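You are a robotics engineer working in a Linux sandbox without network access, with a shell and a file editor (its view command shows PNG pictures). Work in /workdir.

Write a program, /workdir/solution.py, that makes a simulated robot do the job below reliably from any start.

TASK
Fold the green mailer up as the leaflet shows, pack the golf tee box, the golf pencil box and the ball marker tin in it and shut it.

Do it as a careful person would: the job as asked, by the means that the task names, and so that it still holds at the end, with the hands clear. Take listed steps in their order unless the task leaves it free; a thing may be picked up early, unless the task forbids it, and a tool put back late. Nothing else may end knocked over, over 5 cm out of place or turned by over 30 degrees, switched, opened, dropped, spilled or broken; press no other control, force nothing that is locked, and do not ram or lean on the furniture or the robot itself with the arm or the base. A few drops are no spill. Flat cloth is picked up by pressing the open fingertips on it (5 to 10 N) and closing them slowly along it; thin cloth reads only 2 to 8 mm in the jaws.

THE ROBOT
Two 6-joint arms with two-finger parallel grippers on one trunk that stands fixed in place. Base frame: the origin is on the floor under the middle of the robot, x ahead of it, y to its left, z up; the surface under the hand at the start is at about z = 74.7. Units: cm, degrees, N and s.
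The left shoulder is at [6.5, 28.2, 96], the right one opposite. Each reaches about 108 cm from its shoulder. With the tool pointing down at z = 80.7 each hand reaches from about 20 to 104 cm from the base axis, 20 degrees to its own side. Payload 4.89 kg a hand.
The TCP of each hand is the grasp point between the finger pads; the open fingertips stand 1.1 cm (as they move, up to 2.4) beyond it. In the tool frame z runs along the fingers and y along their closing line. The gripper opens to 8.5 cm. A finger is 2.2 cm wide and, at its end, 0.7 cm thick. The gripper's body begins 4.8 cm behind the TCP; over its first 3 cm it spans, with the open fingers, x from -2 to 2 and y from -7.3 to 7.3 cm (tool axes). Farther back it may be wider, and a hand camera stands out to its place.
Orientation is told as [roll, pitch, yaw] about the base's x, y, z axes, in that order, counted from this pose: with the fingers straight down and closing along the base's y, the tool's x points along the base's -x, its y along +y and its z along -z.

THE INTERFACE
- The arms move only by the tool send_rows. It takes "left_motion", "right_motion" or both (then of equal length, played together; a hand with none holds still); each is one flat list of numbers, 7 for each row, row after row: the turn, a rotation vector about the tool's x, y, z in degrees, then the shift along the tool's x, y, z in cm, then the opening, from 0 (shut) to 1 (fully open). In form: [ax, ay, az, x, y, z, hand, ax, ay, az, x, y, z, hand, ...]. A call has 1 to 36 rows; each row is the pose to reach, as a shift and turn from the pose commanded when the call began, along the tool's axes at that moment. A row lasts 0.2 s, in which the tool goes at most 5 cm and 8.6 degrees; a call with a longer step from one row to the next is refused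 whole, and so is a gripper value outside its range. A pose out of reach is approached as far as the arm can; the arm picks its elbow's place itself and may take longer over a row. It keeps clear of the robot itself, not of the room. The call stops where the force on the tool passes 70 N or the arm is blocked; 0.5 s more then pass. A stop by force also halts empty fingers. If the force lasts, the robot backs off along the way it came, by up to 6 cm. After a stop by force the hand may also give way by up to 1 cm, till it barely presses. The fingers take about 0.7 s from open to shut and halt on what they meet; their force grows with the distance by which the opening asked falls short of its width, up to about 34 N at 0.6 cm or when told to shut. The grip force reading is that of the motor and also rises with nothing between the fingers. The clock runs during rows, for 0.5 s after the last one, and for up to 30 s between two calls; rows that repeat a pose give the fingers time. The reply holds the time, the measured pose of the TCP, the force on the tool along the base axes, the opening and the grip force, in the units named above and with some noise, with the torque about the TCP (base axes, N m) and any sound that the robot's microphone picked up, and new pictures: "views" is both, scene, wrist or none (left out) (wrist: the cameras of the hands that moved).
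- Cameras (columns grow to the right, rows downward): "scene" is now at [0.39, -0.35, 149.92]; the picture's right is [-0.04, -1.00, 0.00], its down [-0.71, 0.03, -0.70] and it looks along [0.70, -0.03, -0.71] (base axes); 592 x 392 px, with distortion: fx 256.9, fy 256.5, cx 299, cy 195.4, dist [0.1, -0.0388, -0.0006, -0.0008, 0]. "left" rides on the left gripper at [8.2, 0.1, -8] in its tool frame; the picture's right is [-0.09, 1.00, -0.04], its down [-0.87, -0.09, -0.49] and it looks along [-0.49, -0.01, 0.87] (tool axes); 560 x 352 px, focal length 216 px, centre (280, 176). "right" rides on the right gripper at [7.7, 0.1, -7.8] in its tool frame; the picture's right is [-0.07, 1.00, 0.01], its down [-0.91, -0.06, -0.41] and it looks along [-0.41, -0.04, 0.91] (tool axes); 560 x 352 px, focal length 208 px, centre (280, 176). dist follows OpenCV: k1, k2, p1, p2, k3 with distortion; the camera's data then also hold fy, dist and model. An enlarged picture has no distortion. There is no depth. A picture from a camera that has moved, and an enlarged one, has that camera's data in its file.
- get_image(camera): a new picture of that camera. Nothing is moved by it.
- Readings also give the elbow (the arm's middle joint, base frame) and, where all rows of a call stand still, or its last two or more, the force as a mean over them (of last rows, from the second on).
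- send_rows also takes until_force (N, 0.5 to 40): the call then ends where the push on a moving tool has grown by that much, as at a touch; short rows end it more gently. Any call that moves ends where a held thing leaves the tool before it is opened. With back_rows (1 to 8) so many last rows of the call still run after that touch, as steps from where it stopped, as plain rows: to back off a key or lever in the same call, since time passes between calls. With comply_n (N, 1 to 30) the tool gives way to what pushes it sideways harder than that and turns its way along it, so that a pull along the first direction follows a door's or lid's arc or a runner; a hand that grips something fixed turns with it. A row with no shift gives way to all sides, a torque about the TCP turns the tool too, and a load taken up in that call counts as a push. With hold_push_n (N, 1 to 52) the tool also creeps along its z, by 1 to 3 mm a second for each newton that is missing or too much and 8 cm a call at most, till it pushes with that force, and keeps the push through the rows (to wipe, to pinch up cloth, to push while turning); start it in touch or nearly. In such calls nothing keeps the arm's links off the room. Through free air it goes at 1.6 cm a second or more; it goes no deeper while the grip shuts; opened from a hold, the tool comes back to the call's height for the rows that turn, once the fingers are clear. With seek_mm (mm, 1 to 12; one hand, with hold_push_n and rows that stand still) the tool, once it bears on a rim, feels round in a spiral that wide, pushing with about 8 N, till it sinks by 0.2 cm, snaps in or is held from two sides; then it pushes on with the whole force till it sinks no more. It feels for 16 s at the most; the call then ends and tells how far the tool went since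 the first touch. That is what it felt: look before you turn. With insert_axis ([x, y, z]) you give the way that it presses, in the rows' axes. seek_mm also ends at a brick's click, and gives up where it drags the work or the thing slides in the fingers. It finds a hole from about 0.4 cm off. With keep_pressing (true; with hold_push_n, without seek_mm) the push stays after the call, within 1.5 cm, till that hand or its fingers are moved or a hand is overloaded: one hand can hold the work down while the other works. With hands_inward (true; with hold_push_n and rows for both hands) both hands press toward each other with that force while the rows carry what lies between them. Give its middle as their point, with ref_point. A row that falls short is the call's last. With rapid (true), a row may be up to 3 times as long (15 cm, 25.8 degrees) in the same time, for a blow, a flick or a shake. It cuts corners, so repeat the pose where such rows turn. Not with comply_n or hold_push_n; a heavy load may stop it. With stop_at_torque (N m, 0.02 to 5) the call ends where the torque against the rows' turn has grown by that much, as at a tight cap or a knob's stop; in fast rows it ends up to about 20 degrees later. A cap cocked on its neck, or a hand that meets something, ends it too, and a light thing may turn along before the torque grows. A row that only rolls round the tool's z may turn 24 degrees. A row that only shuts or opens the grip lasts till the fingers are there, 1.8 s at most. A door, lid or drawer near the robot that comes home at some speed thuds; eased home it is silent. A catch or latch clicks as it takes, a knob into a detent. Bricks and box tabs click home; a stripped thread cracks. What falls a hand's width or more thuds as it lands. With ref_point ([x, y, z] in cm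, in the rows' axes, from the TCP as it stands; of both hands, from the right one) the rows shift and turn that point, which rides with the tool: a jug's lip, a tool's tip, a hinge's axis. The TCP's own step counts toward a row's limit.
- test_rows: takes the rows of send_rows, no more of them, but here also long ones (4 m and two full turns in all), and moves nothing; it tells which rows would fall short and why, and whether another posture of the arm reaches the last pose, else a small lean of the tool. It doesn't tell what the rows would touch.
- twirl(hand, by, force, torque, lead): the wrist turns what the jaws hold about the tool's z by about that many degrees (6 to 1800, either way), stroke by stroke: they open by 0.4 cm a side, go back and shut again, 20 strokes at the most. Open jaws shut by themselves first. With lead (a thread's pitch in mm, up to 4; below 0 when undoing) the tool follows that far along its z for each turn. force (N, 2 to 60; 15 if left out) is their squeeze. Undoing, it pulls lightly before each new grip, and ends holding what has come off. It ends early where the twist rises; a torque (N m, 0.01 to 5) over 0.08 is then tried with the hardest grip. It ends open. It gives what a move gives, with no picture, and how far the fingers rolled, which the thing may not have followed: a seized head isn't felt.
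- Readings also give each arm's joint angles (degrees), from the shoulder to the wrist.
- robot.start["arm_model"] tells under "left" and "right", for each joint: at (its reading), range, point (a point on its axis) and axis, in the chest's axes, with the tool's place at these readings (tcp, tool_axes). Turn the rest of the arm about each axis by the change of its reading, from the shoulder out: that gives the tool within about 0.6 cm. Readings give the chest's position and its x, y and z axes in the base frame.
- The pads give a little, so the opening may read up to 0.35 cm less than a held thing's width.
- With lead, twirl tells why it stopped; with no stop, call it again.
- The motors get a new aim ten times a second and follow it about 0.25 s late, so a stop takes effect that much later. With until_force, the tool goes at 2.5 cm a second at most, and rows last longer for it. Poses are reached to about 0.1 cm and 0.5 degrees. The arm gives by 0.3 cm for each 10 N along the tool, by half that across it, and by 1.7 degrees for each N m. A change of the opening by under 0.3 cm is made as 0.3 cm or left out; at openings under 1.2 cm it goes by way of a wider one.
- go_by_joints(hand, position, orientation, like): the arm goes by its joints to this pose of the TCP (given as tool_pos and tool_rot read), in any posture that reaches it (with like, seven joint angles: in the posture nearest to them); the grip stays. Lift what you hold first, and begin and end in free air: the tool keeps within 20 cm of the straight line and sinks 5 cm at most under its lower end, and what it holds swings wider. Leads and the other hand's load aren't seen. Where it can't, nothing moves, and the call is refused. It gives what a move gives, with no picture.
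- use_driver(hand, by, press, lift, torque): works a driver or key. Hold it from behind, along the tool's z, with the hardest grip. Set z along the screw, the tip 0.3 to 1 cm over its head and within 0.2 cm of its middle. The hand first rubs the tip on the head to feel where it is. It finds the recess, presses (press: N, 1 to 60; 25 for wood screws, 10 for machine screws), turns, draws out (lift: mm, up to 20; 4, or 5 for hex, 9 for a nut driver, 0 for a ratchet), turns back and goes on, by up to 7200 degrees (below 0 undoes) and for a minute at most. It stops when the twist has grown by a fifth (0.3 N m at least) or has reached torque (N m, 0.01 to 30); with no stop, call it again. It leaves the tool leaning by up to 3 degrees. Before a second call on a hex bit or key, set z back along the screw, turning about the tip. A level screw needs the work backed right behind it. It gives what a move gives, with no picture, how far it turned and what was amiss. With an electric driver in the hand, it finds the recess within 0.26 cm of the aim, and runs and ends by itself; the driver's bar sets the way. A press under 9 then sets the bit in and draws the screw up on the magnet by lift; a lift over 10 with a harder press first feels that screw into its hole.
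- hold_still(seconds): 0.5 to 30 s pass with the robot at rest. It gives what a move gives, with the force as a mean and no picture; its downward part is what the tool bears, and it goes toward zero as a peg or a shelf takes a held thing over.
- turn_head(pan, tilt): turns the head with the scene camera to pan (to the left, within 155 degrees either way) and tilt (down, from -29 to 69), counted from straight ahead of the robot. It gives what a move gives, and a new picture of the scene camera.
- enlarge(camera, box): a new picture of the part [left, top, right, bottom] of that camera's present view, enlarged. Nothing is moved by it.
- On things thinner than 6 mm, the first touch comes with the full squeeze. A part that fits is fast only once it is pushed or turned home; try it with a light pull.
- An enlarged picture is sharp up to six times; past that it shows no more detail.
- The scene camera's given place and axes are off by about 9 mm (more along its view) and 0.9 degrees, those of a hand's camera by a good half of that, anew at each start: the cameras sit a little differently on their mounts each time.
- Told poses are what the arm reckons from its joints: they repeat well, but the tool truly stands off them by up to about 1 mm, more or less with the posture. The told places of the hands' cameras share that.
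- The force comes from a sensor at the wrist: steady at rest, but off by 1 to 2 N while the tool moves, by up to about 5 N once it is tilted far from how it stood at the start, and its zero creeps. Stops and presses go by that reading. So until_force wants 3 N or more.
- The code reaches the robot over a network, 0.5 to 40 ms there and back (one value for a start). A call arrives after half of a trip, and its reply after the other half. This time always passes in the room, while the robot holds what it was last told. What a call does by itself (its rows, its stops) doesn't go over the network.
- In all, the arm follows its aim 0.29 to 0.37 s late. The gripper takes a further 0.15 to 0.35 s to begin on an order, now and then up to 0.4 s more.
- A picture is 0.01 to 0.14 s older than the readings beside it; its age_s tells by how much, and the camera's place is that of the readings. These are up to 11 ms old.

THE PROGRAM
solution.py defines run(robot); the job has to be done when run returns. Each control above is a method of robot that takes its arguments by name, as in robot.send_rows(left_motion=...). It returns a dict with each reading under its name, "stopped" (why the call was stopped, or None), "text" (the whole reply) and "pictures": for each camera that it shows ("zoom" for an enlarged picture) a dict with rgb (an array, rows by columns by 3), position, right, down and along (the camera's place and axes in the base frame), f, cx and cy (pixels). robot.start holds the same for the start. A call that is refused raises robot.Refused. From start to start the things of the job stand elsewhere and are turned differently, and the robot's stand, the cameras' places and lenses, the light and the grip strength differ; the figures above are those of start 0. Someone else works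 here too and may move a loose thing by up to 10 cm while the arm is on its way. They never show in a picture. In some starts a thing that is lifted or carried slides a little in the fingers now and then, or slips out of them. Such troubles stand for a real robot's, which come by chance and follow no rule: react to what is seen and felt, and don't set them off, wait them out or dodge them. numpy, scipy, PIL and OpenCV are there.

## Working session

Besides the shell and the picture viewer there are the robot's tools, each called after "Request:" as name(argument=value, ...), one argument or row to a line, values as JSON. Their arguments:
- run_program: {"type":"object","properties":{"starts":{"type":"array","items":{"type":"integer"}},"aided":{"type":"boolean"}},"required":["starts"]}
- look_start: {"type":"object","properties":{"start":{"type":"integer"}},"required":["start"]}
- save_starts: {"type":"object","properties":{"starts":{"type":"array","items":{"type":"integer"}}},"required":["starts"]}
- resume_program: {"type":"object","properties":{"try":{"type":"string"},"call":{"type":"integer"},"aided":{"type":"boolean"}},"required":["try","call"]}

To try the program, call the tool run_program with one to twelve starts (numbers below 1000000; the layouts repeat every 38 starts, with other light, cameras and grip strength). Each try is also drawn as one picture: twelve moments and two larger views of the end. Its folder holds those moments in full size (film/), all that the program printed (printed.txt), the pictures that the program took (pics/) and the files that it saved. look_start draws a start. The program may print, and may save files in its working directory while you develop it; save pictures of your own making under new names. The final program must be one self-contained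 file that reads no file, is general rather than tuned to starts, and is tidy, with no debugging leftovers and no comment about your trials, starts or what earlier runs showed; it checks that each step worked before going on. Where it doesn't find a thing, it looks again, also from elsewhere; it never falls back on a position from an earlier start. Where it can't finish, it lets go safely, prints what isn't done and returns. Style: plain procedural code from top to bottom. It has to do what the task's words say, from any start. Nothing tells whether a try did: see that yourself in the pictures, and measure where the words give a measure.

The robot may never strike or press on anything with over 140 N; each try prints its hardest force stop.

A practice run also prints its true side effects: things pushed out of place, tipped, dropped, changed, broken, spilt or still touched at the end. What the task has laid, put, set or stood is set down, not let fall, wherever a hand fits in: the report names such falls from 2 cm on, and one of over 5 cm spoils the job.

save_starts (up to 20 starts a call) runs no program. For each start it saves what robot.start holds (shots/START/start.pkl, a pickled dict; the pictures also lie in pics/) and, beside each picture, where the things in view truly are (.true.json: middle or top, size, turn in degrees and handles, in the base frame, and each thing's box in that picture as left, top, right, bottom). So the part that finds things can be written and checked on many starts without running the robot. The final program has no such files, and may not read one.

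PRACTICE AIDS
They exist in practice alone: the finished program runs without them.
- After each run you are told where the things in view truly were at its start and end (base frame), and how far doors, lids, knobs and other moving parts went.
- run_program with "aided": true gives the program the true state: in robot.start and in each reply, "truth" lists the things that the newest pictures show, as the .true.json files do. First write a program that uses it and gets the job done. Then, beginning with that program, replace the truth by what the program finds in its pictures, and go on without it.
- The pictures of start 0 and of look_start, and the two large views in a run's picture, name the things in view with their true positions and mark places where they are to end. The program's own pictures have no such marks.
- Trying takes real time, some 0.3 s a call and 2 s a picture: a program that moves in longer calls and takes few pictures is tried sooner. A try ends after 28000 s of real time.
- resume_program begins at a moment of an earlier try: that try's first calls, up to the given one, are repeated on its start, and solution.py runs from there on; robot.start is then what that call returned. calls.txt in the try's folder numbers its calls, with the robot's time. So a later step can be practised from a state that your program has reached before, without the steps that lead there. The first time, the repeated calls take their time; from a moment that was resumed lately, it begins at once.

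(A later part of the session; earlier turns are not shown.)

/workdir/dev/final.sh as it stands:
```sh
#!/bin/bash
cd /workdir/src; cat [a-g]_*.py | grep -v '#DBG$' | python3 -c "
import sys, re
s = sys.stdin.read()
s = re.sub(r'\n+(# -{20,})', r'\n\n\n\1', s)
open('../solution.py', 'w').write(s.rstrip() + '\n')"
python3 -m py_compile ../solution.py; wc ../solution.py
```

```bash
cd /workdir && cat src/c_place.py src/d_fold.py src/f_lid.py
```

```text
# ---------------------------------------------------------------- sliding the blank into reach

# For each stage of the work: the (x, y, yaw) that suits the arms best and its leeway, the outline that card and
# hands need on the table, the points that must lie on the table, and the outermost places of each wrist.
STAGES = {
    'walls': dict(
        best=(62, 19, -90), leeway=(8, 4, 5),
        room=[(14, -13), (24, -5), (26, 0), (24, 5), (14, 7), (14, 21), (7, 31), (-7, 31), (-24, 25), (-24, -5), (-14, -13)],
        footing=[(-9, -6), (9, -6), (1, -14), (4, -14)],
        left=[(-25, 22), (-42, 12)], right=[(3, -10), (10, -1), (33, 0)]),
    'sides': dict(
        best=(60, 17, -88), leeway=(6, 6, 5),
        room=[(25, -11), (25, 11), (18, 15), (-30, 13), (-36, -2), (-25, -11)],
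        footing=[(-12, -7), (12, -7)],
        left=[(-42, 9), (-42, -9)], right=[(4, -1), (29, 14), (42, -9)]),
    'lid': dict(
        best=(60, 12, -90), leeway=(6, 5, 5),
        room=[(15, -11), (19, 15), (-28, 12), (-28, -9)],
        footing=[(-9, -7), (9, -7)],
        left=[(-42, 9), (1, 12), (1, -22)], right=[(-8, -4), (42, 9)])}


def signed_distance(mask):
    mask = mask.astype(np.uint8)
    return cv2.distanceTransform(mask, cv2.DIST_L2, 5) - cv2.distanceTransform(1 - mask, cv2.DIST_L2, 5)


def map_table(view):
    """For each cell of the table grid: how far it lies inside the table's edge and from other things."""
    grid = table_grid()
    red, green, blue = cv2.split(np.log(resample(view, view['rgb'], grid).astype(np.float32) + 10))
    colour = np.dstack([red - blue, green - (red + blue) / 2, green])
    from_blank = -signed_distance(footprint(model, grid))
    wood = np.median(colour[(from_blank > 2) & (from_blank < 8)], axis=0)
    warmth, hue, light = cv2.split(colour - wood)
    bare = (warmth > -0.06 - 0.25 * abs(wood[0])) & (np.abs(hue) < 0.08 + 0.3 * abs(wood[1])) | (from_blank < 1.5)
    top = cv2.morphologyEx((bare & (light > -0.2) | (from_blank < 0)).astype(np.uint8), cv2.MORPH_OPEN, np.ones((5, 5)))
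    _, labels = cv2.connectedComponents(top | (from_blank < 2.5))
    patch = (labels == labels.flat[from_blank.argmin()]) & (top > 0) & (from_blank > 2.5)
    table = np.zeros(top.shape, np.uint8)
    cv2.fillConvexPoly(table, cv2.convexHull(cv2.findNonZero((patch | (from_blank < -2)).astype(np.uint8))), 1)
    inside = signed_distance(table)
    things = cv2.morphologyEx((~bare & (inside > 2)).astype(np.uint8), cv2.MORPH_OPEN, np.ones((3, 3)))
    return inside, signed_distance(things == 0)


def carried(points, places):
    """Where points of the blank lie in the base frame for each (x, y, yaw) of places."""
    places = np.asarray(places, float)[..., None, :]
    c, s = cos_sin(places[..., 2])
    u, v = np.asarray(points, float).T
    return np.stack([places[..., 0] + c * u - s * v, places[..., 1] + s * u + c * v], -1)


def shortfall(field, points, places, wanted):
    """By how much the least value of a table map under these points of the blank stays below wanted."""
    cells = np.clip(np.round(carried(points, places) - table_grid()[0, 0, :2]).astype(int), 0, np.subtract(field.shape, 1))
    return np.maximum(0, wanted - field[cells[..., 0], cells[..., 1]].min(-1))


def from_shoulder(hand, points, places):
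    return np.linalg.norm(carried(points, places) - [6, -42 * SIDE[hand]], axis=-1)


def overreach(stage, places):
    """By how much a wrist would be too far from its shoulder, too near to it or too near to the other arm."""
    radii = np.concatenate([from_shoulder(hand, STAGES[stage][hand], places) for hand in HANDS], -1)
    crossing = carried([(3.6, -31 if stage == 'walls' else -18)], places)[..., 0, :] @ [-1, 1]
    return np.maximum(0, np.max([radii.max(-1) - 89, 30.5 - radii.min(-1), crossing - 1], axis=0))


def place_cost(stage, places):
    """How ill each (x, y, yaw) suits a stage of the work: for the arms, the other things and the table's edge."""
    needs = STAGES[stage]
    inside, clearance = state['map']
    offset = np.array(places, float) - needs['best']
    offset[..., 2] -= 0.4 * offset[..., 0]
    border = np.linspace(needs['room'], np.roll(needs['room'], 1, 0), 8).reshape(-1, 2)
    room = np.r_[border, 0.55 * border[::3]]
    return (((offset / needs['leeway']) ** 2).sum(-1) + 12 * overreach(stage, places) ** 2
            + 2 * shortfall(clearance, room, places, 3) ** 2 + 3 * shortfall(inside, needs['footing'], places, 3) ** 2)


def choose_place(stage):
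    places = np.mgrid[42:77, 0:37, -104:-69:2].reshape(3, -1).T.astype(float)
    cost = place_cost(stage, places)
    if stage != 'walls':
        outline = to_mailer(card_corners()[:, ::2].reshape(-1, 3))
        for way in np.linspace(here(), places, 6)[1:-1]:
            cost += shortfall(state['map'][1], np.unique(outline[outline[:, 2] < 3, :2].round(), axis=0), way, 1.5) ** 2
    return places[cost.argmin()]


def plan_slide(goal, inside, clearance):
    """Places through which the blank goes to the goal, turning by 45 degrees at most between two."""
    start = here()
    vias = start + np.mgrid[-16:17:4, -16:17:4, 0:1.1:0.25].reshape(3, -1).T * [1, 1, goal[2] - start[2]]
    vias[:, :2] += (goal - start)[:2] / 2
    ways = np.concatenate([np.linspace(start, vias, 8)[1:], np.linspace(vias, goal, 8)[1:]])
    cost = (shortfall(clearance, PIECES[:, 0, :2], ways, 2) ** 2 + shortfall(inside, [(0, 0)], ways, 9) ** 2).sum(0)
    via = vias[(cost + (((vias - (start + goal) / 2) / [8, 8, 30]) ** 2).sum(1)).argmin()]
    stops = [start, goal] if np.allclose(via, (start + goal) / 2) else [start, via, goal]
    return [place for a, b in zip(stops, stops[1:]) for place in np.linspace(a, b, int(abs(b[2] - a[2]) / 45) + 2)[1:]]


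def choose_corners(way, inside, clearance):
    """Fingertip places in two opposite inner corners of the outline that stay side by side on this way."""
    pairs = [[(-11.7, 13.5), (11.7, 13.5)]]
    for u, v in ((14.28, 6.88), (11.7, 13.5), (8.45, 24.4)):
        pairs += [[(-14.28, -6.88), (u, v)], [(-u, v), (14.28, -6.88)]]

    def cost(pair):
        apart = -np.diff(carried(pair, way), axis=1)[:, 0]
        radii = np.array([from_shoulder(hand, [corner], way) for hand, corner in zip(HANDS, pair)])
        return (max(0, 24 - apart[:, 1].min()) + 0.1 * np.abs(apart[:, 0]).max()
                + 2 * max(0, radii.max() - 86) + 6 * max(0, 35 - radii.min())
                + 3 * shortfall(inside, pair, way[0], 5) + 3 * shortfall(clearance, pair, way[0], 6))

    return np.array(min(pairs, key=cost))


def slide_to(goal, inside, clearance):
    """Two fingertips touch the table, which tells its height, close in on the blank and slide it."""
    def between(place, z, gap):
        axes = turn_z(place[2]) @ aim(180)
        return {hand: [(np.array([*spot, model['z'] + z + tip_length(0)]), axes, 0)]
                for hand, spot in zip(HANDS, carried(corners + outward * gap, place))}

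    def follow_on(*stops, **options):
        move({hand: [between(*stop)[hand][0] for stop in stops] for hand in HANDS}, **options)

    before = here()
    corners = choose_corners(np.linspace(before, goal, 12), inside, clearance)
    outward = np.sign(corners) * [(1.3, 0.2) if abs(v - 13.5) < 1 else (0.8, 0.8) for _, v in corners]
    follow_on((before, 19, 2))
    wait(0.5)
    views = [take_picture(hand) for hand in HANDS]
    model.update(fit(views, follow(views, model), PLACE + ['z']))
    compare('hover', views)  #DBG
    start = here()
    follow_on((start, 10, 2), (start, 3.5, 2))
    heights = []
    for hand in HANDS:
        if move({hand: between(start, -2, 2)[hand]}, step=0.25, until_force=4):
            heights.append(fingertip(hand)[2])
            move({hand: between(start, heights[-1] + 0.5, 2)[hand]})
    if not heights:
        raise RuntimeError('the fingers did not reach the table')
    model['z'] += min(heights)
    show('touch %s z %.2f %s' % (np.round(heights, 2), model['z'], corners.tolist()))  #DBG
    follow_on((start, 0.03, 2), (start, 0.03, 0), (start, 0.03, 0), step=0.5)
    show('caged')  #DBG
    follow_on(*[(place, 0.03, 0) for place in np.linspace(start, goal, 12)], step=0.8)
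    model.update(zip(PLACE, goal))
    show('slid')  #DBG
    follow_on((goal, 0.03, 1), (goal, 1, 1), (goal, 16, 1))


def place_blank():
    inside, clearance = state['map'] = map_table(find_blank())
    goal = choose_place('walls')
    for _ in range(4):
        show('via %s' % np.round(plan_slide(goal, inside, clearance)).tolist())  #DBG
        try:
            for place in plan_slide(goal, inside, clearance):
                slide_to(place, inside, clearance)
        except RuntimeError as trouble:
            print('slide the blank: %s' % trouble)
            let_go()
        find_blank()
        if np.all(np.abs(here() - goal) < (4, 4, 6)):
            break
    calibrate()
    state['map'] = map_table(state['lens']['scene'])


# ---------------------------------------------------------------- holding the mailer

def press_on(hand, spot, tool, push):
    """Hold the mailer down with the shut fingers."""
    tip = spot + UP * tip_reach(tool, UP)
    go(hand, pose(tip - tool[:, 2] * 14, tool))
    if go(hand, pose(tip + UP * 0.6, tool), until_force=15):
        raise RuntimeError('something is in the way of the holding hand')
    zero, goal = force(hand), tip - UP * push * 0.035
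    for _ in range(3):
        go(hand, pose(goal, tool), step=0.4)
        error = force(hand) - zero - UP * push
        if np.abs(error).max() < 3:
            break
        goal = goal + np.clip(error / [45, 45, 22], -0.6, 0.6)
    show('press %s' % (fingertip(hand) - tip))  #DBG
    if abs(fingertip(hand)[2] - tip[2]) > 0.6:
        raise RuntimeError('the holding hand missed the card')
    state['pressed'] = tip, tool


def lift_off(hand):
    tip, tool = state['pressed']
    go(hand, *[pose(tip + UP * z, tool) for z in (-0.6, 0, 0.6)], pose(tip - tool[:, 2] * 14, tool))


def on_front_wall(hand, u=4.4, width=0, wall=90, up=0, roll=0):
    """The hand pinching the front wall; roll tips the whole blank about its edge on the hand's side."""
    sign = SIDE[hand]
    tilt, tip_over, pivot = turn_x(90 - wall), turn_y(sign * roll), np.array([sign * 24, 0, 0])
    tip = [sign * u, -5.65, CARD / 2 + up] + tilt @ (UP * 4.3)
    tool = aim(180 + 90 * sign, OUTWARD[hand], np.interp(u, (2.6, 4.4), (4, 12)))
    return pose(pivot + tip_over @ (tip - pivot), tip_over @ tilt @ tool, width)


def confirm_pinch(hand, part):
    if not 0.1 < opening(hand) < 0.7:
        raise RuntimeError('the %s is not between the fingers' % part)
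    state['pinching'] = hand


def pinch_front_wall(hand, u=4.4):
    wall = np.clip(model['front wall'], 50, 100)
    go(hand, pose([SIDE[hand] * 10, -13, 20], aim(180 + 90 * SIDE[hand]), 4), on_front_wall(hand, u, 4, wall, 6), step=3)
    if go(hand, on_front_wall(hand, u, 4, wall), until_force=8):
        raise RuntimeError('the fingers did not get over the front wall')
    go(hand, *[on_front_wall(hand, u, width, wall) for width in (2.5, 1.3, 0, 0, 0)])
    show('pinched')  #DBG
    confirm_pinch(hand, 'front wall')
    return wall


def release_front_wall(hand, u=4.4, wall=90):
    go(hand, *[on_front_wall(hand, u, width, wall) for width in (0, 2, 4)], on_front_wall(hand, u, 4, wall, 6),
       pose([SIDE[hand] * 8, -12, 17], aim(180 + 90 * SIDE[hand]), 4), step=3)


def drag_to(goal):
    """Slide the mailer over the table by its front wall."""
    way = np.linspace(here(), goal, 6)
    hand = 'right' if from_shoulder('right', [(4, -6)], way).max() < 89 else 'left'
    wall = pinch_front_wall(hand, 2.6)
    for place in way[1:]:
        model.update(zip(PLACE, place))
        go(hand, on_front_wall(hand, 2.6, wall=wall), step=1)
    show('dragged')  #DBG
    release_front_wall(hand, 2.6, wall)


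def against(point, normal, tool, gap=0):
    """Shut fingers touching a panel at this point of its mid-plane, to push it along the normal."""
    return pose(point - normal * (CARD / 2 + gap + tip_reach(tool, normal)), tool)


def finger_against(point, normal, tool, width, gap=0):
    """The same for one finger of the open hand."""
    back = CARD / 2 + gap + tip_reach(tool, normal, (1.1, 0.21))
    return pose(point - normal * back, tool, width, (0, width / 2 + 0.21, 0))


# ---------------------------------------------------------------- folding the tray

def hook_front_edge(push):
    """One pad presses on the front wall's edge, lifts it by friction and rolls in underneath."""
    upright = aim(270)

    def at(depth, z, yaw=4, roll=-2, lean=2, corner=1.1, rise=0):
        tool = turn_x(lean) @ turn_z(-yaw) @ turn_y(roll) @ upright
        v = -5.65 + depth - np.sqrt(7.27 ** 2 - min(z, 4) ** 2)
        return pose([3.6 - corner, v, z], tool, OPEN, upright.T @ [-corner, -OPEN / 2, rise])

    go('right', at(-2, 8), at(-1, 1.5), at(-0.8, 0.6))
    zero = force('right')
    for z in (-0.1, -0.25, -0.4):
        go('right', at(-0.8, z), step=0.3)
        load = (force('right') - zero)[2]
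        if load > 1:
            break
    z += (load - 0.7) / 22
    for depth in push / 25 + 0.2 * np.arange(5):
        go('right', at(depth, z), step=0.3)
        load = (zero - force('right'))[1]
        if load > push / 2:
            break
    else:
        raise RuntimeError("the finger did not meet the front wall's edge")
    depth += (push - load) / 22
    show('hook z %.2f d %.2f f %.1f' % (z, depth, load))  #DBG
    go('right', at(depth + 0.04, z + 0.45, 4, 3), at(depth + 0.08, z + 0.9, 4, 18),
       at(depth + 0.1, z + 1.0, -4, 18, 6, -1.1, 0.7), at(depth + 0.12, z + 1.3, -4, 8, 25, -1.1, 0.7),
       at(depth + 0.22, z + 1.5, -3, 0, 48, -1.1, 0.7), at(depth + 0.08, z + 2.2, 0, 0, 48, -1.1, 1.8),
       step=0.4, spin=4)


def fold_front_wall(attempt):
    def push(angle):
        c, s = cos_sin(angle)
        r = np.interp(angle, (25, 60), (5.8, 5.3))
        tool = turn_x(np.interp(angle, (25, 120), (48, 5))) @ turn_y(np.interp(angle, (25, 70), (0, 14))) @ aim(270)
        return finger_against([3.6, -5.65 - r * c, CARD / 2 + r * s], np.array([0, s, c]), tool,
                              np.interp(angle, (30, 100), (OPEN, 4.5)), np.interp(angle, (25, 50), (0.6, 0)))

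    press_on('left', [-2.5, 2.5, CARD], aim(135, 135, 22), 30)
    confirm_place('right')
    if model['front wall'] < 22:
        hook_front_edge((7, 8.5, 6)[attempt % 3])
    else:
        go('right', pose([3.6, -19, 8], turn_x(48) @ aim(270), OPEN))
    go('right', *[push(angle) for angle in range(25, 146, 10)], push(148), step=1)
    show('over')  #DBG
    wait(10)
    go('right', *[push(angle) for angle in range(135, 54, -10)], pose([5, -8, 15], aim(270, 0, 14), 8), step=2)
    lift_off('left')
    model['front wall'] = 78


def fold_back_wall(attempt):
    def jaw(u, z, width=OPEN):
        return pose([u, 26.5, z], aim(195, 195, 55), width, (0, width / 2, 0))

    def lever(angle, u=-5.2):
        c, s = cos_sin(angle)
        tool = aim(np.interp(angle, (0, 90), (195, 90)), np.interp(angle, (12, 60), (195, 180)), 45)
        return finger_against([u, 5.65 + 20.6 * c, CARD / 2 + 20.6 * s], np.array([0, -s, c]), tool, OPEN,
                              np.interp(angle, (0, 70), (1.5, 0)))

    def push(angle, r=20.6, u=-4.5):
        c, s = cos_sin(angle)
        toward = np.interp(angle, (12, 50), (195, 180))
        tool = turn_x(-np.interp(angle, (100, 130), (0, 12))) @ aim(toward, toward, np.interp(angle, (90, 130), (55, 30)))
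        return against([u, 5.65 + r * c, CARD / 2 + r * s], np.array([0, -s, c]), tool)

    if model['back wall'] < 22:
        if model['front wall'] < 60:
            fold_front_wall(attempt)
            look('front wall')
        # Tip the blank by its front wall so that a finger gets under the tuck, then break the crease.
        wall = pinch_front_wall('right')
        go('left', jaw(-9, 12), jaw(-8.5, 1.3))
        go('right', on_front_wall('right', wall=wall, roll=12), step=1.5)
        go('left', jaw(-5.1, 1.3), step=2)
        go('right', on_front_wall('right', wall=wall - 5), step=1.5)
        go('left', *[jaw(-5.1, 1.3, width) for width in np.linspace(8, 2, 12)])
        show('under'); snap()  #DBG
        release_front_wall('right', wall=wall - 5)
        press_on('right', [3, -0.5, CARD], aim(270, 0, 18), 20)
        go('left', *[jaw(-5.1, 1.3, width) for width in np.linspace(2.5, OPEN, 12)])
        go('left', *[lever(angle) for angle in range(12, 73, 6)], step=2)
        show('72'); snap()  #DBG
        go('left', *[lever(angle) for angle in range(66, 23, -6)], lever(24, -16), step=2.5)
        lift_off('right')
    else:
        go('left', push(24, u=-22))
    press_on('right', [14.8, 0, CARD], aim(180, 0, 42), 25)
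    go('left', *[push(14, u=-11)] * 3, push(14), *[push(angle) for angle in range(20, 131, 10)], push(130, 8, -3), step=2.5)
    show('130')  #DBG
    go('left', *[push(angle, 7, -3) for angle in (140, 148, 154)], step=0.5)
    show('154'); snap()  #DBG
    wait(30)
    go('left', push(135, 7, -3), push(125, 9, -3), *[push(angle) for angle in range(125, 74, -10)], push(75, u=-20), step=2.5)
    lift_off('right')
    model['back wall'] = 86


def fold_ears(hand, attempt):
    sign = SIDE[hand]

    def push(end, angle, gap=0, out=0):
        c, s = cos_sin(angle)
        r = np.interp(angle, (40, 90), (4.0, 3.6))
        tool = turn_z(-sign * np.interp(angle, (60, 140), (0, 12 * (end > 0)))) @ aim(180, OUTWARD[hand], 56)
        point = [sign * (8.5 + r * c + out), end * (5.65 - r * s), 1.8 + 0.6 * out]
        return against(point, np.array([-sign * s, -end * c, 0]), tool, gap)

    pinch_front_wall(OTHER[hand])
    go(OTHER[hand], on_front_wall(OTHER[hand]), on_front_wall(OTHER[hand], up=-0.3), step=0.5)
    for end, name in ((-1, hand + ' front ear'), (1, hand + ' back ear')):
        go(hand, push(end, 0, 2.5, 7), push(end, 0, 2.5))
        go(hand, *[push(end, angle) for angle in range(0, 151, 10)], step=1)
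        show('ear')  #DBG
        wait(8)
        go(hand, *[push(end, angle) for angle in range(140, 49, -15)], push(end, 50, 0, 7), step=2)
        model[name] = 85
    release_front_wall(OTHER[hand])


def side_folds(hand):
    return [hand + ' outer wall', hand + ' wall top', hand + ' inner wall']


def straighten_back_wall(hand):
    """Nudge the back wall upright, as its ears would else stand in the way of the wall top."""
    def push(gap, out=0):
        tool = turn_z(SIDE[hand] * 12) @ aim(180, OUTWARD[hand], 56)
        return against([SIDE[hand] * (7 + out), 5.65, 4 + 0.6 * out], np.array([0, -1, 0]), tool, gap)

    go(hand, push(2, 10), push(2))
    go(hand, push(-0.4), step=0.4)
    show('nudged')  #DBG
    go(hand, push(1), step=0.3)
    go(hand, push(1.5, 10), push(0, 16))


def roll_side_over(hand):
    """Tip the blank so that the fingers get under the flap, raise the outer wall and roll the inner wall over the ears."""
    sign, holder = SIDE[hand], OTHER[hand]

    def rod(u, z):
        return pose([sign * u, -2, z], aim(180, OUTWARD[hand], 55))

    def push(u, z, r, angle, lean, v=-2, gap=0):
        c, s = cos_sin(angle)
        return against([sign * (u + r * c), v, z + r * s], np.array([-sign * s, 0, c]), aim(180, OUTWARD[hand], lean), gap)

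    go(hand, rod(26.5, 10), rod(26.5, 4))
    if model[hand + ' outer wall'] < 25:
        go(holder, on_front_wall(holder, roll=11), step=1.5)
        show('roll')  #DBG
    go(hand, rod(21, 4), step=2)
    go(holder, on_front_wall(holder, up=-0.3), step=1)
    go(hand, *[push(8.83, CARD / 2, 12.6, angle, np.interp(angle, (40, 90), (55, 40)), gap=np.interp(angle, (0, 40), (1.5, 0)))
               for angle in range(30, 91, 6)], step=1.5)
    show('up')  #DBG
    go(hand, *[push(8.83 - 0.43 * t, 8.1 - 0.2 * t, 4.8, 90 + 90 * t, 40 - 30 * t, 1.5 * t - 2)
               for t in np.linspace(1 / 9, 1, 9)], step=1)


def fold_side(hand, attempt):
    sign, holder = SIDE[hand], OTHER[hand]

    def jaws(inner, outer, z, lean=0):
        return pose([sign * (inner + outer) / 2, lean * 0.15 - 0.5, z], aim(180, 270, lean), outer - inner)

    def outer_finger(u, z):
        return pose([sign * u, -0.5, z], aim(180, OUTWARD[hand], 55), OPEN, (0, -sign * OPEN / 2, 0))

    pinch_front_wall(holder)
    go(holder, on_front_wall(holder), step=0.5)
    if not state['locked']:
        straighten_back_wall(hand)
    if model[hand + ' wall top'] + model[hand + ' inner wall'] < 50:
        roll_side_over(hand)
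        go(hand, *[jaws(3.6, outer, 8.2) for outer in [*np.linspace(4.5, 12, 10), 12, 12]])
        go(hand, *[jaws(4, 12, 6.6)] * 2, *[jaws(4.1, outer, 6) for outer in np.linspace(11.5, 9.1, 6)], step=0.4)
    else:
        go(hand, outer_finger(20, 9), outer_finger(18, 4), outer_finger(12, 4), outer_finger(9.3, 5.5), jaws(4.1, 9.2, 6), step=1, spin=5)
    model.update(zip(side_folds(hand), (50, 38, 65)))
    show('over')  #DBG
    # Squeeze both walls together and draw the tabs down into their slots; at last the palm presses on the wall top.
    go(hand, jaws(5.3, 9.1, 4.3, 8), jaws(6.6, 9.1, 3.2, 20), step=0.4)
    show('w2.5')  #DBG
    if D.get('fail') and not attempt: raise RuntimeError('test')  #DBG
    state['clicks'] = 0
    go(hand, jaws(7.05, 9.05, 3.4, 20), jaws(7.45, 9.05, 3.7, 20), jaws(7.75, 9.05, 4, 20), *[jaws(8.49, 8.49, 4.2, 20)] * 3)
    show('w0')  #DBG
    if not 0.7 < opening(hand) < 1.6:
        raise RuntimeError('the walls and ears are not between the fingers')
    for z, slack in ((2, 0), (1.2, 0), (0.6, 0), (0.6, 0.55), (0, 0.55), (-0.5, 0.55), (-1, 0.55)):
        go(hand, *[jaws(8.49 - slack, 8.49 + slack, z, 20)] * 2, step=0.25)
        show('slide %.1f' % z)  #DBG
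        if state['clicks'] >= 2 or slack and np.linalg.norm(force(hand)) > 48:
            break
    snap()  #DBG
    go(hand, *[jaws(7.5, 9.5, 2.8, 20)] * 3, jaws(7.5, 9.5, 10, 20))
    if state['clicks']:
        state['locked'].update({'front wall': 90, 'back wall': 90, hand + ' front ear': 90, hand + ' back ear': 90})
        state['locked'].update(zip(side_folds(hand), (89.6, 84, 95)))
        model.update(state['locked'])
        go(hand, *[pose([sign * 8.3, 0, 8.8], aim(180, 270, 12))] * 4)
        go(hand, pose([sign * 8.3, 0, 6.6], aim(180, 270, 12)), step=0.2)
        show('top clicks %d' % state['clicks'])  #DBG
    go(hand, pose([sign * 8.3, 0, 13], aim(180, 270, 12)), step=1)
    go(hand, lookout(hand))
    release_front_wall(holder)

# ---------------------------------------------------------------- the lid

def fold_wing(hand, attempt):
    sign, holder = SIDE[hand], OTHER[hand]

    def push(angle, gap=0, out=0):
        c, s = cos_sin(angle)
        tool = turn_z(-sign * np.interp(angle, (60, 140), (0, 15))) @ aim(180, OUTWARD[hand], 56)
        return against([sign * (7.7 + 4.8 * c + out), 5.65 - 4.8 * s, 13.2], np.array([-sign * s, -c, 0]), tool, gap)

    pinch_front_wall(holder, 2.6)
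    go(holder, on_front_wall(holder, 2.6, up=-0.4))
    go(hand, push(0, -6, 7), push(0, 2.5, 7), push(0, 2.5))
    go(hand, *[push(angle) for angle in range(0, 151, 10)], push(157 + 8 * min(attempt, 2)), step=1)
    show('wing')  #DBG
    wait(10)
    go(hand, *[push(angle) for angle in range(150, 59, -15)], push(60, 0, 7), step=2)
    release_front_wall(holder, 2.6)
    model[hand + ' wing'] = 88


def on_tuck(lid, tuck, r, out=0):
    """The point r from the tuck's crease and out from its mid-plane, at these fold angles."""
    (c1, s1), (c2, s2) = cos_sin(lid), cos_sin(lid + tuck)
    return np.array([1, 5.65 - 10.97 * s1 - r * s2 + out * c2, 7.43 + 10.97 * c1 + r * c2 + out * s2])


def hold_by_the_rim():
    press_on('right', [8.48, 0, 7.6], aim(180, 0, 45), 22)


def fold_tuck(attempt):
    def grip(lid, tuck, width=0, r=3.5):
        return pose(on_tuck(lid, tuck, r), turn_x(lid + tuck) @ aim(90), width)

    lid, tuck = model['lid'], model['tuck']
    hold_by_the_rim()
    go('left', pose([-10, 0, 31], aim(90), 5), grip(lid, tuck, 5, 10), grip(lid, tuck, 5), step=3)
    go('left', *[grip(lid, tuck, width) for width in (3, 1.5, 0, 0, 0)])
    confirm_pinch('left', 'tuck')
    go('left', *[grip(*angles) for angles in np.linspace((lid, tuck), (-10, 96), 24)], step=1)
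    show('tuck')  #DBG
    wait(10)
    go('left', *[grip(*angles) for angles in np.linspace((-10, 96), (0, 46), 11)],
       *[grip(0, 46, width) for width in (1.3, 2, 4, 4)], grip(0, 46, 4, 11), step=2)
    lift_off('right')
    model.update(lid=0, tuck=45)


def shut_lid(attempt):
    def astride(lid, tuck, r, width=None, limit=-np.inf):
        """Open jaws over the tuck's crease: the front finger on the tuck, the back one on the lid."""
        front = np.maximum(on_tuck(lid, tuck, r, CARD / 2), [0, limit, 0])
        c, s = cos_sin(lid)
        width = width or 5.65 + (CARD / 2 - (front[2] - 7.43) * s) / c - front[1]
        return pose(front + [0, width / 2, max(0, 0.42 / np.tan(np.radians(lid + tuck)))], aim(90), width)

    def lower(lid, inward):
        return astride(lid, np.interp(lid, (8, 30, 59, 71), (116, 119, 119, 107)), np.interp(lid, (8, 53, 71), (5.3, 3.8, 2.4)),
                       limit=inward - 4.05)

    def back_finger(v, z, width=OPEN):
        return pose([1, v - width / 2, z], aim(90), width)

    if model['lid'] > 20:
        raise RuntimeError('the lid stands half shut')
    hold_by_the_rim()
    go('left', pose([-10, 0, 31], aim(90), 6.3), pose([1, 3, 29], aim(90), 6.3), astride(0, 30, 5.3, 6.3), step=2)
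    zero = force('left')
    go('left', *[astride(tuck / 20, tuck, 5.3, 6.3) for tuck in range(35, 111, 5)], step=1)
    go('left', *[lower(lid, 0) for lid in range(8, 48, 3)], step=0.6)
    for inward in (0, 0.5, 0.9):
        go('left', *[lower(lid, inward) for lid in range(50, 72, 3)], step=0.6)
        show('tucked'); snap()  #DBG
        if (force('left') - zero)[2] < 14.5 + 4 * inward:
            break
        go('left', *[lower(lid, inward) for lid in range(68, 46, -3)], step=0.6)
    else:
        raise RuntimeError('the tuck and the wings do not go in')
    if go('left', back_finger(1.7, 8.9, 7.4), back_finger(1.7, 8.9), back_finger(0, 9), back_finger(-2, 8.5),
          back_finger(-3.5, 8), step=0.5, until_force=20):
        raise RuntimeError('the lid is blocked')
    go('left', back_finger(-3.5, 7.1), step=0.2)
    show('shut %.2f' % fingertip('left')[2])  #DBG
    wait(10)
    state['lid down'] = fingertip('left')[2] < 7.8
    go('left', back_finger(-3.5, 13), step=1.5)
    lift_off('right')
    model.update(lid=90, tuck=90)
```

```bash
cd /workdir && dev/final.sh && cp solution.py dev/final_v2.py && rm -rf dev/src_v2 && cp -r src dev/src_v2 && grep -n "DBG\|show(\|snap(\|D\[" solution.py; awk 'length>135' solution.py | wc -l
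```

```text
 1440  8791 67295 ../solution.py
183:    return pose([SIDE[hand] * 21, 0, 26], aim(180, OUTWARD[hand], 32))
456:    move({hand: [pose([SIDE[hand] * 19, 7, 21], aim(180 + 90 * SIDE[hand], OUTWARD[hand], 15))] for hand in HANDS})
716:    tool = aim(180 + 90 * sign, OUTWARD[hand], np.interp(u, (2.6, 4.4), (4, 12)))
867:        tool = turn_z(-sign * np.interp(angle, (60, 140), (0, 12 * (end > 0)))) @ aim(180, OUTWARD[hand], 56)
889:        tool = turn_z(SIDE[hand] * 12) @ aim(180, OUTWARD[hand], 56)
903:        return pose([sign * u, -2, z], aim(180, OUTWARD[hand], 55))
907:        return against([sign * (u + r * c), v, z + r * s], np.array([-sign * s, 0, c]), aim(180, OUTWARD[hand], lean), gap)
927:        return pose([sign * u, -0.5, z], aim(180, OUTWARD[hand], 55), OPEN, (0, -sign * OPEN / 2, 0))
1265:        tool = turn_z(-sign * np.interp(angle, (60, 140), (0, 15))) @ aim(180, OUTWARD[hand], 56)
2
```

Request:
run_program(
  starts=[11475,15659,19901,24123,28319,32551,36772,40994,45188,49057,52858,56697],
)

```text
start 11475: the program ran to its end; ended at 847 s after 356 calls; force stops 0; side effects: none; picture: runs/064_start11475/film.png
truly, at the start (base frame, cm): green mailer middle [76.5, 24.1, 75.6], turned -70.0 degrees; golf tee box middle [68.2, -25.6, 76.7], turned -175.0 degrees; green mailer inside top [76.8, 24.2, 75.7], turned -70.0 degrees; golf pencil box middle [69.1, -15.3, 76.6], turned -156.0 degrees; ball marker tin middle [67.5, -7.4, 76.7], turned 109.0 degrees; green mailer left wall top middle [70.9, 39.6, 75.6], turned to 0.0 degrees (shut 90.0, open 0.0); green mailer left inner wall middle [69.6, 43.3, 75.6], turned to 0.0 degrees (shut 90.0, open 0.0); green mailer left outer wall middle [72.2, 35.9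, 75.6], turned to -0.0 degrees (shut 90.0, open 0.0); green mailer left front ear middle [64.1, 31.4, 75.6], turned to -0.0 degrees (shut 90.0, open 0.0); green mailer left back ear middle [81.4, 37.6, 75.6], turned to 0.0 degrees (shut 90.0, open 0.0); green mailer front wall middle [67.7, 21.0, 75.6], turned to 0.0 degrees (shut 90.0, open 0.0); gift tray middle [69.2, -16.6, 76.0], turned 2.0 degrees; green mailer back wall middle [85.2, 27.3, 75.6], turned to -0.0 degrees (shut 90.0, open 0.0); green mailer left lid wing middle [90.2, 40.1, 75.6], turned to 0.0 degrees (shut 90.0, open 0.0); green mailer right front ear middle [71.6, 10.6, 75.6], turned to -0.0 degrees (shut 90.0, open 0.0); green mailer lid middle [93.8, 30.3, 75.6], turned to -0.0 degrees (shut 90.0, open 0.0)
truly, at the end (base frame, cm): green mailer middle [65.5, 16.8, 75.6], turned -88.0 degrees; green mailer inside top [65.9, 16.8, 75.7], turned -88.0 degrees; green mailer right wall top middle [65.8, 8.3, 82.9], turned to 84.8 degrees (shut 90.0, open 0.0); green mailer left wall top middle [65.1, 25.3, 82.9], turned to 89.8 degrees (shut 90.0, open 0.0); green mailer right lid wing middle [66.0, 9.1, 79.9], turned to 89.9 degrees (shut 90.0, open 0.0); green mailer right outer wall middle [65.8, 8.0, 79.3], turned to 89.6 degrees (shut 90.0, open 0.0); green mailer left lid wing middle [65.3, 24.6, 80.0], turned to 89.3 degrees (shut 90.0, open 0.0); green mailer left outer wall middle [65.1, 25.7, 79.3], turned to 89.6 degrees (shut 90.0, open 0.0); green mailer right inner wall middle [65.8, 8.7, 79.4], turned to 94.7 degrees (shut 90.0, open 0.0); green mailer left inner wall middle [65.1, 25.0, 79.3], turned to 89.6 degrees (shut 90.0, open 0.0); green mailer right front ear middle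 [62.6, 8.2, 79.1], turned to 89.5 degrees (shut 90.0, open 0.0); green mailer left front ear middle [62.0, 25.2, 79.1], turned to 89.5 degrees (shut 90.0, open 0.0); green mailer left back ear middle [68.2, 25.5, 79.1], turned to 89.5 degrees (shut 90.0, open 0.0); gift tray middle [69.2, -16.6, 76.0], turned 2.0 degrees; green mailer lid middle [65.5, 16.8, 82.7], turned to 91.4 degrees (shut 90.0, open 0.0); green mailer back wall middle [71.0, 17.1, 79.3], turned to 91.0 degrees (shut 90.0, open 0.0)
truly, parts that move: green mailer left wall top turns from 90 (shut) to 0 (open) degrees: 0 at the start, 0 to 98 on the way, 89.8 at the end; green mailer left inner wall turns from 90 (shut) to 0 (open) degrees: 0 at the start, 0 to 109.6 on the way, 89.6 at the end; green mailer left outer wall turns from 90 (shut) to 0 (open) degrees: -0 at the start, -0.6 to 90.3 on the way, 89.6 at the end; green mailer left front ear turns from 90 (shut) to 0 (open) degrees: -0 at the start, -11.3 to 151 on the way, 89.5 at the end; green mailer left back ear turns from 90 (shut) to 0 (open) degrees: 0 at the start, -42.4 to 143.8 on the way, 89.5 at the end; green mailer front wall turns from 90 (shut) to 0 (open) degrees: 0 at the start, 0 to 140.6 on the way, 89.4 at the end; green mailer back wall turns from 90 (shut) to 0 (open) degrees: -0 at the start, -0 to 151.6 on the way, 91 at the end; green mailer left lid wing turns from 90 (shut) to 0 (open) degrees: 0 at the start, 0 to 150.6 on the way, 89.3 at the end

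start 15659: the program ran to its end; ended at 842 s after 358 calls; force stops 0; side effects: none; picture: runs/064_start15659/film.png
truly, at the start (base frame, cm): green mailer middle [68.5, 24.7, 75.0], turned -97.0 degrees; golf tee box middle [79.7, -7.0, 76.1], turned -139.0 degrees; green mailer inside top [68.9, 24.6, 75.1], turned -97.0 degrees; golf pencil box middle [76.2, -15.9, 76.0], turned 129.0 degrees; ball marker tin middle [72.1, -23.9, 76.1], turned 177.0 degrees; green mailer front wall middle [59.3, 25.7, 75.0], turned to 0.0 degrees (shut 90.0, open 0.0); green mailer left front ear middle [60.7, 36.7, 75.0], turned to -0.0 degrees (shut 90.0, open 0.0); green mailer left outer wall middle [70.0, 37.1, 75.0], turned to -0.0 degrees (shut 90.0, open 0.0); green mailer right front ear middle [58.2, 14.8, 75.0], turned to -0.0 degrees (shut 90.0, open 0.0); green mailer back wall middle [77.8, 23.6, 75.0], turned to -0.0 degrees (shut 90.0, open 0.0); green mailer left wall top middle [70.4, 41.0, 75.0], turned to 0.0 degrees (shut 90.0, open 0.0); green mailer right outer wall middle [67.1, 12.2, 75.0], turned to -0.0 degrees (shut 90.0, open 0.0); gift tray middle [76.1, -14.0, 75.3], turned 154.0 degrees; green mailer left back ear middle [78.9, 34.5, 75.0], turned to 0.0 degrees (shut 90.0, open 0.0); green mailer left inner wall middle [70.9, 44.9, 75.0], turned to 0.0 degrees (shut 90.0, open 0.0); green mailer right wall top middle [66.6, 8.3, 75.0], turned to 0.0 degrees (shut 90.0, open 0.0)
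truly, at the end (base frame, cm): green mailer middle [64.2, 22.0, 75.0], turned -88.0 degrees; green mailer inside top [64.6, 22.0, 75.1], turned -88.0 degrees; green mailer right wall top middle [64.5, 13.5, 82.3], turned to 86.2 degrees (shut 90.0, open 0.0); green mailer left wall top middle [64.0, 30.5, 82.3], turned to 89.4 degrees (shut 90.0, open 0.0); green mailer left lid wing middle [64.2, 29.7, 79.3], turned to 89.2 degrees (shut 90.0, open 0.0); green mailer right lid wing middle [64.6, 14.3, 79.3], turned to 90.1 degrees (shut 90.0, open 0.0); green mailer right outer wall middle [64.5, 13.1, 78.6], turned to 89.6 degrees (shut 90.0, open 0.0); green mailer left outer wall middle [64.0, 30.8, 78.6], turned to 89.6 degrees (shut 90.0, open 0.0); green mailer right inner wall middle [64.5, 13.9, 78.7], turned to 93.2 degrees (shut 90.0, open 0.0); green mailer left inner wall middle [64.0, 30.1, 78.7], turned to 90.0 degrees (shut 90.0, open 0.0); green mailer right front ear middle [61.3, 13.4, 78.5], turned to 89.5 degrees (shut 90.0, open 0.0); green mailer left front ear middle [60.8, 30.4, 78.5], turned to 89.5 degrees (shut 90.0, open 0.0); green mailer left back ear middle [67.0, 30.6, 78.4], turned to 89.5 degrees (shut 90.0, open 0.0); green mailer lid middle [64.3, 22.0, 82.0], turned to 91.4 degrees (shut 90.0, open 0.0); gift tray middle [76.6, -14.1, 75.3], turned 152.0 degrees; green mailer back wall middle [69.8, 22.2, 78.6], turned to 91.0 degrees (shut 90.0, open 0.0)
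truly, parts that move: green mailer front wall turns from 90 (shut) to 0 (open) degrees: 0 at the start, 0 to 140.7 on the way, 89.3 at the end; green mailer left front ear turns from 90 (shut) to 0 (open) degrees: -0 at the start, -11.5 to 149 on the way, 89.5 at the end; green mailer left outer wall turns from 90 (shut) to 0 (open) degrees: -0 at the start, -1.1 to 90.3 on the way, 89.6 at the end; green mailer right front ear turns from 90 (shut) to 0 (open) degrees: -0 at the start, -11.5 to 149.6 on the way, 89.5 at the end; green mailer back wall turns from 90 (shut) to 0 (open) degrees: -0 at the start, -0 to 151.6 on the way, 91 at the end; green mailer left wall top turns from 90 (shut) to 0 (open) degrees: 0 at the start, 0 to 98 on the way, 89.4 at the end; green mailer right outer wall turns from 90 (shut) to 0 (open) degrees: -0 at the start, -0 to 90.3 on the way, 89.6 at the end; green mailer left back ear turns from 90 (shut) to 0 (open) degrees: 0 at the start, -42.5 to 142.8 on the way, 89.5 at the end

start 19901: the program ran to its end; ended at 850 s after 355 calls; force stops 0; side effects: none; picture: runs/064_start19901/film.png
truly, at the start (base frame, cm): green mailer middle [39.3, 19.5, 75.3], turned -71.0 degrees; golf tee box middle [51.6, -18.8, 76.4], turned -66.0 degrees; green mailer inside top [39.6, 19.7, 75.4], turned -71.0 degrees; golf pencil box middle [56.0, -25.4, 76.3], turned 27.0 degrees; ball marker tin middle [58.5, -35.4, 76.4], turned 123.0 degrees; gift tray middle [55.4, -26.1, 75.6], turned -153.0 degrees; green mailer right back ear middle [51.5, 12.1, 75.3], turned to 0.0 degrees (shut 90.0, open 0.0); green mailer right lid wing middle [60.1, 15.7, 75.3], turned to 0.0 degrees (shut 90.0, open 0.0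); green mailer back wall middle [48.1, 22.6, 75.3], turned to -0.0 degrees (shut 90.0, open 0.0); green mailer lid middle [56.7, 25.6, 75.3], turned to -0.0 degrees (shut 90.0, open 0.0); green mailer right outer wall middle [43.4, 7.7, 75.3], turned to -0.0 degrees (shut 90.0, open 0.0); green mailer right wall top middle [44.7, 4.0, 75.3], turned to 0.0 degrees (shut 90.0, open 0.0); green mailer right inner wall middle [45.9, 0.3, 75.3], turned to 0.0 degrees (shut 90.0, open 0.0); green mailer tuck flap middle [65.0, 28.5, 75.3], turned to -0.0 degrees (shut 90.0, open 0.0); green mailer left back ear middle [44.3, 33.0, 75.3], turned to 0.0 degrees (shut 90.0, open 0.0); green mailer left lid wing middle [53.2, 35.4, 75.3], turned to 0.0 degrees (shut 90.0, open 0.0)
truly, at the end (base frame, cm): green mailer middle [60.7, 11.8, 75.3], turned -90.0 degrees; ball marker tin middle [63.3, 6.7, 76.3], turned 146.0 degrees; green mailer right wall top middle [60.7, 3.2, 82.6], turned to 92.8 degrees (shut 90.0, open 0.0); green mailer left wall top middle [60.7, 20.3, 82.6], turned to 92.8 degrees (shut 90.0, open 0.0); green mailer right lid wing middle [60.9, 4.1, 79.6], turned to 90.7 degrees (shut 90.0, open 0.0); green mailer right outer wall middle [60.7, 2.9, 78.9], turned to 89.6 degrees (shut 90.0, open 0.0); green mailer left lid wing middle [60.9, 19.5, 79.6], turned to 89.4 degrees (shut 90.0, open 0.0); green mailer left outer wall middle [60.7, 20.6, 78.9], turned to 89.6 degrees (shut 90.0, open 0.0); green mailer right inner wall middle [60.7, 3.6, 78.9], turned to 86.6 degrees (shut 90.0, open 0.0); green mailer right front ear middle [57.6, 3.3, 78.8], turned to 89.5 degrees (shut 90.0, open 0.0); green mailer left inner wall middle [60.7, 19.9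, 78.9], turned to 86.6 degrees (shut 90.0, open 0.0); green mailer left front ear middle [57.5, 20.3, 78.8], turned to 89.5 degrees (shut 90.0, open 0.0); green mailer left back ear middle [63.8, 20.3, 78.7], turned to 89.5 degrees (shut 90.0, open 0.0); green mailer lid middle [60.7, 11.8, 82.3], turned to 91.3 degrees (shut 90.0, open 0.0); gift tray middle [55.4, -26.1, 75.6], turned -153.0 degrees; green mailer back wall middle [66.3, 11.8, 78.9], turned to 91.0 degrees (shut 90.0, open 0.0)
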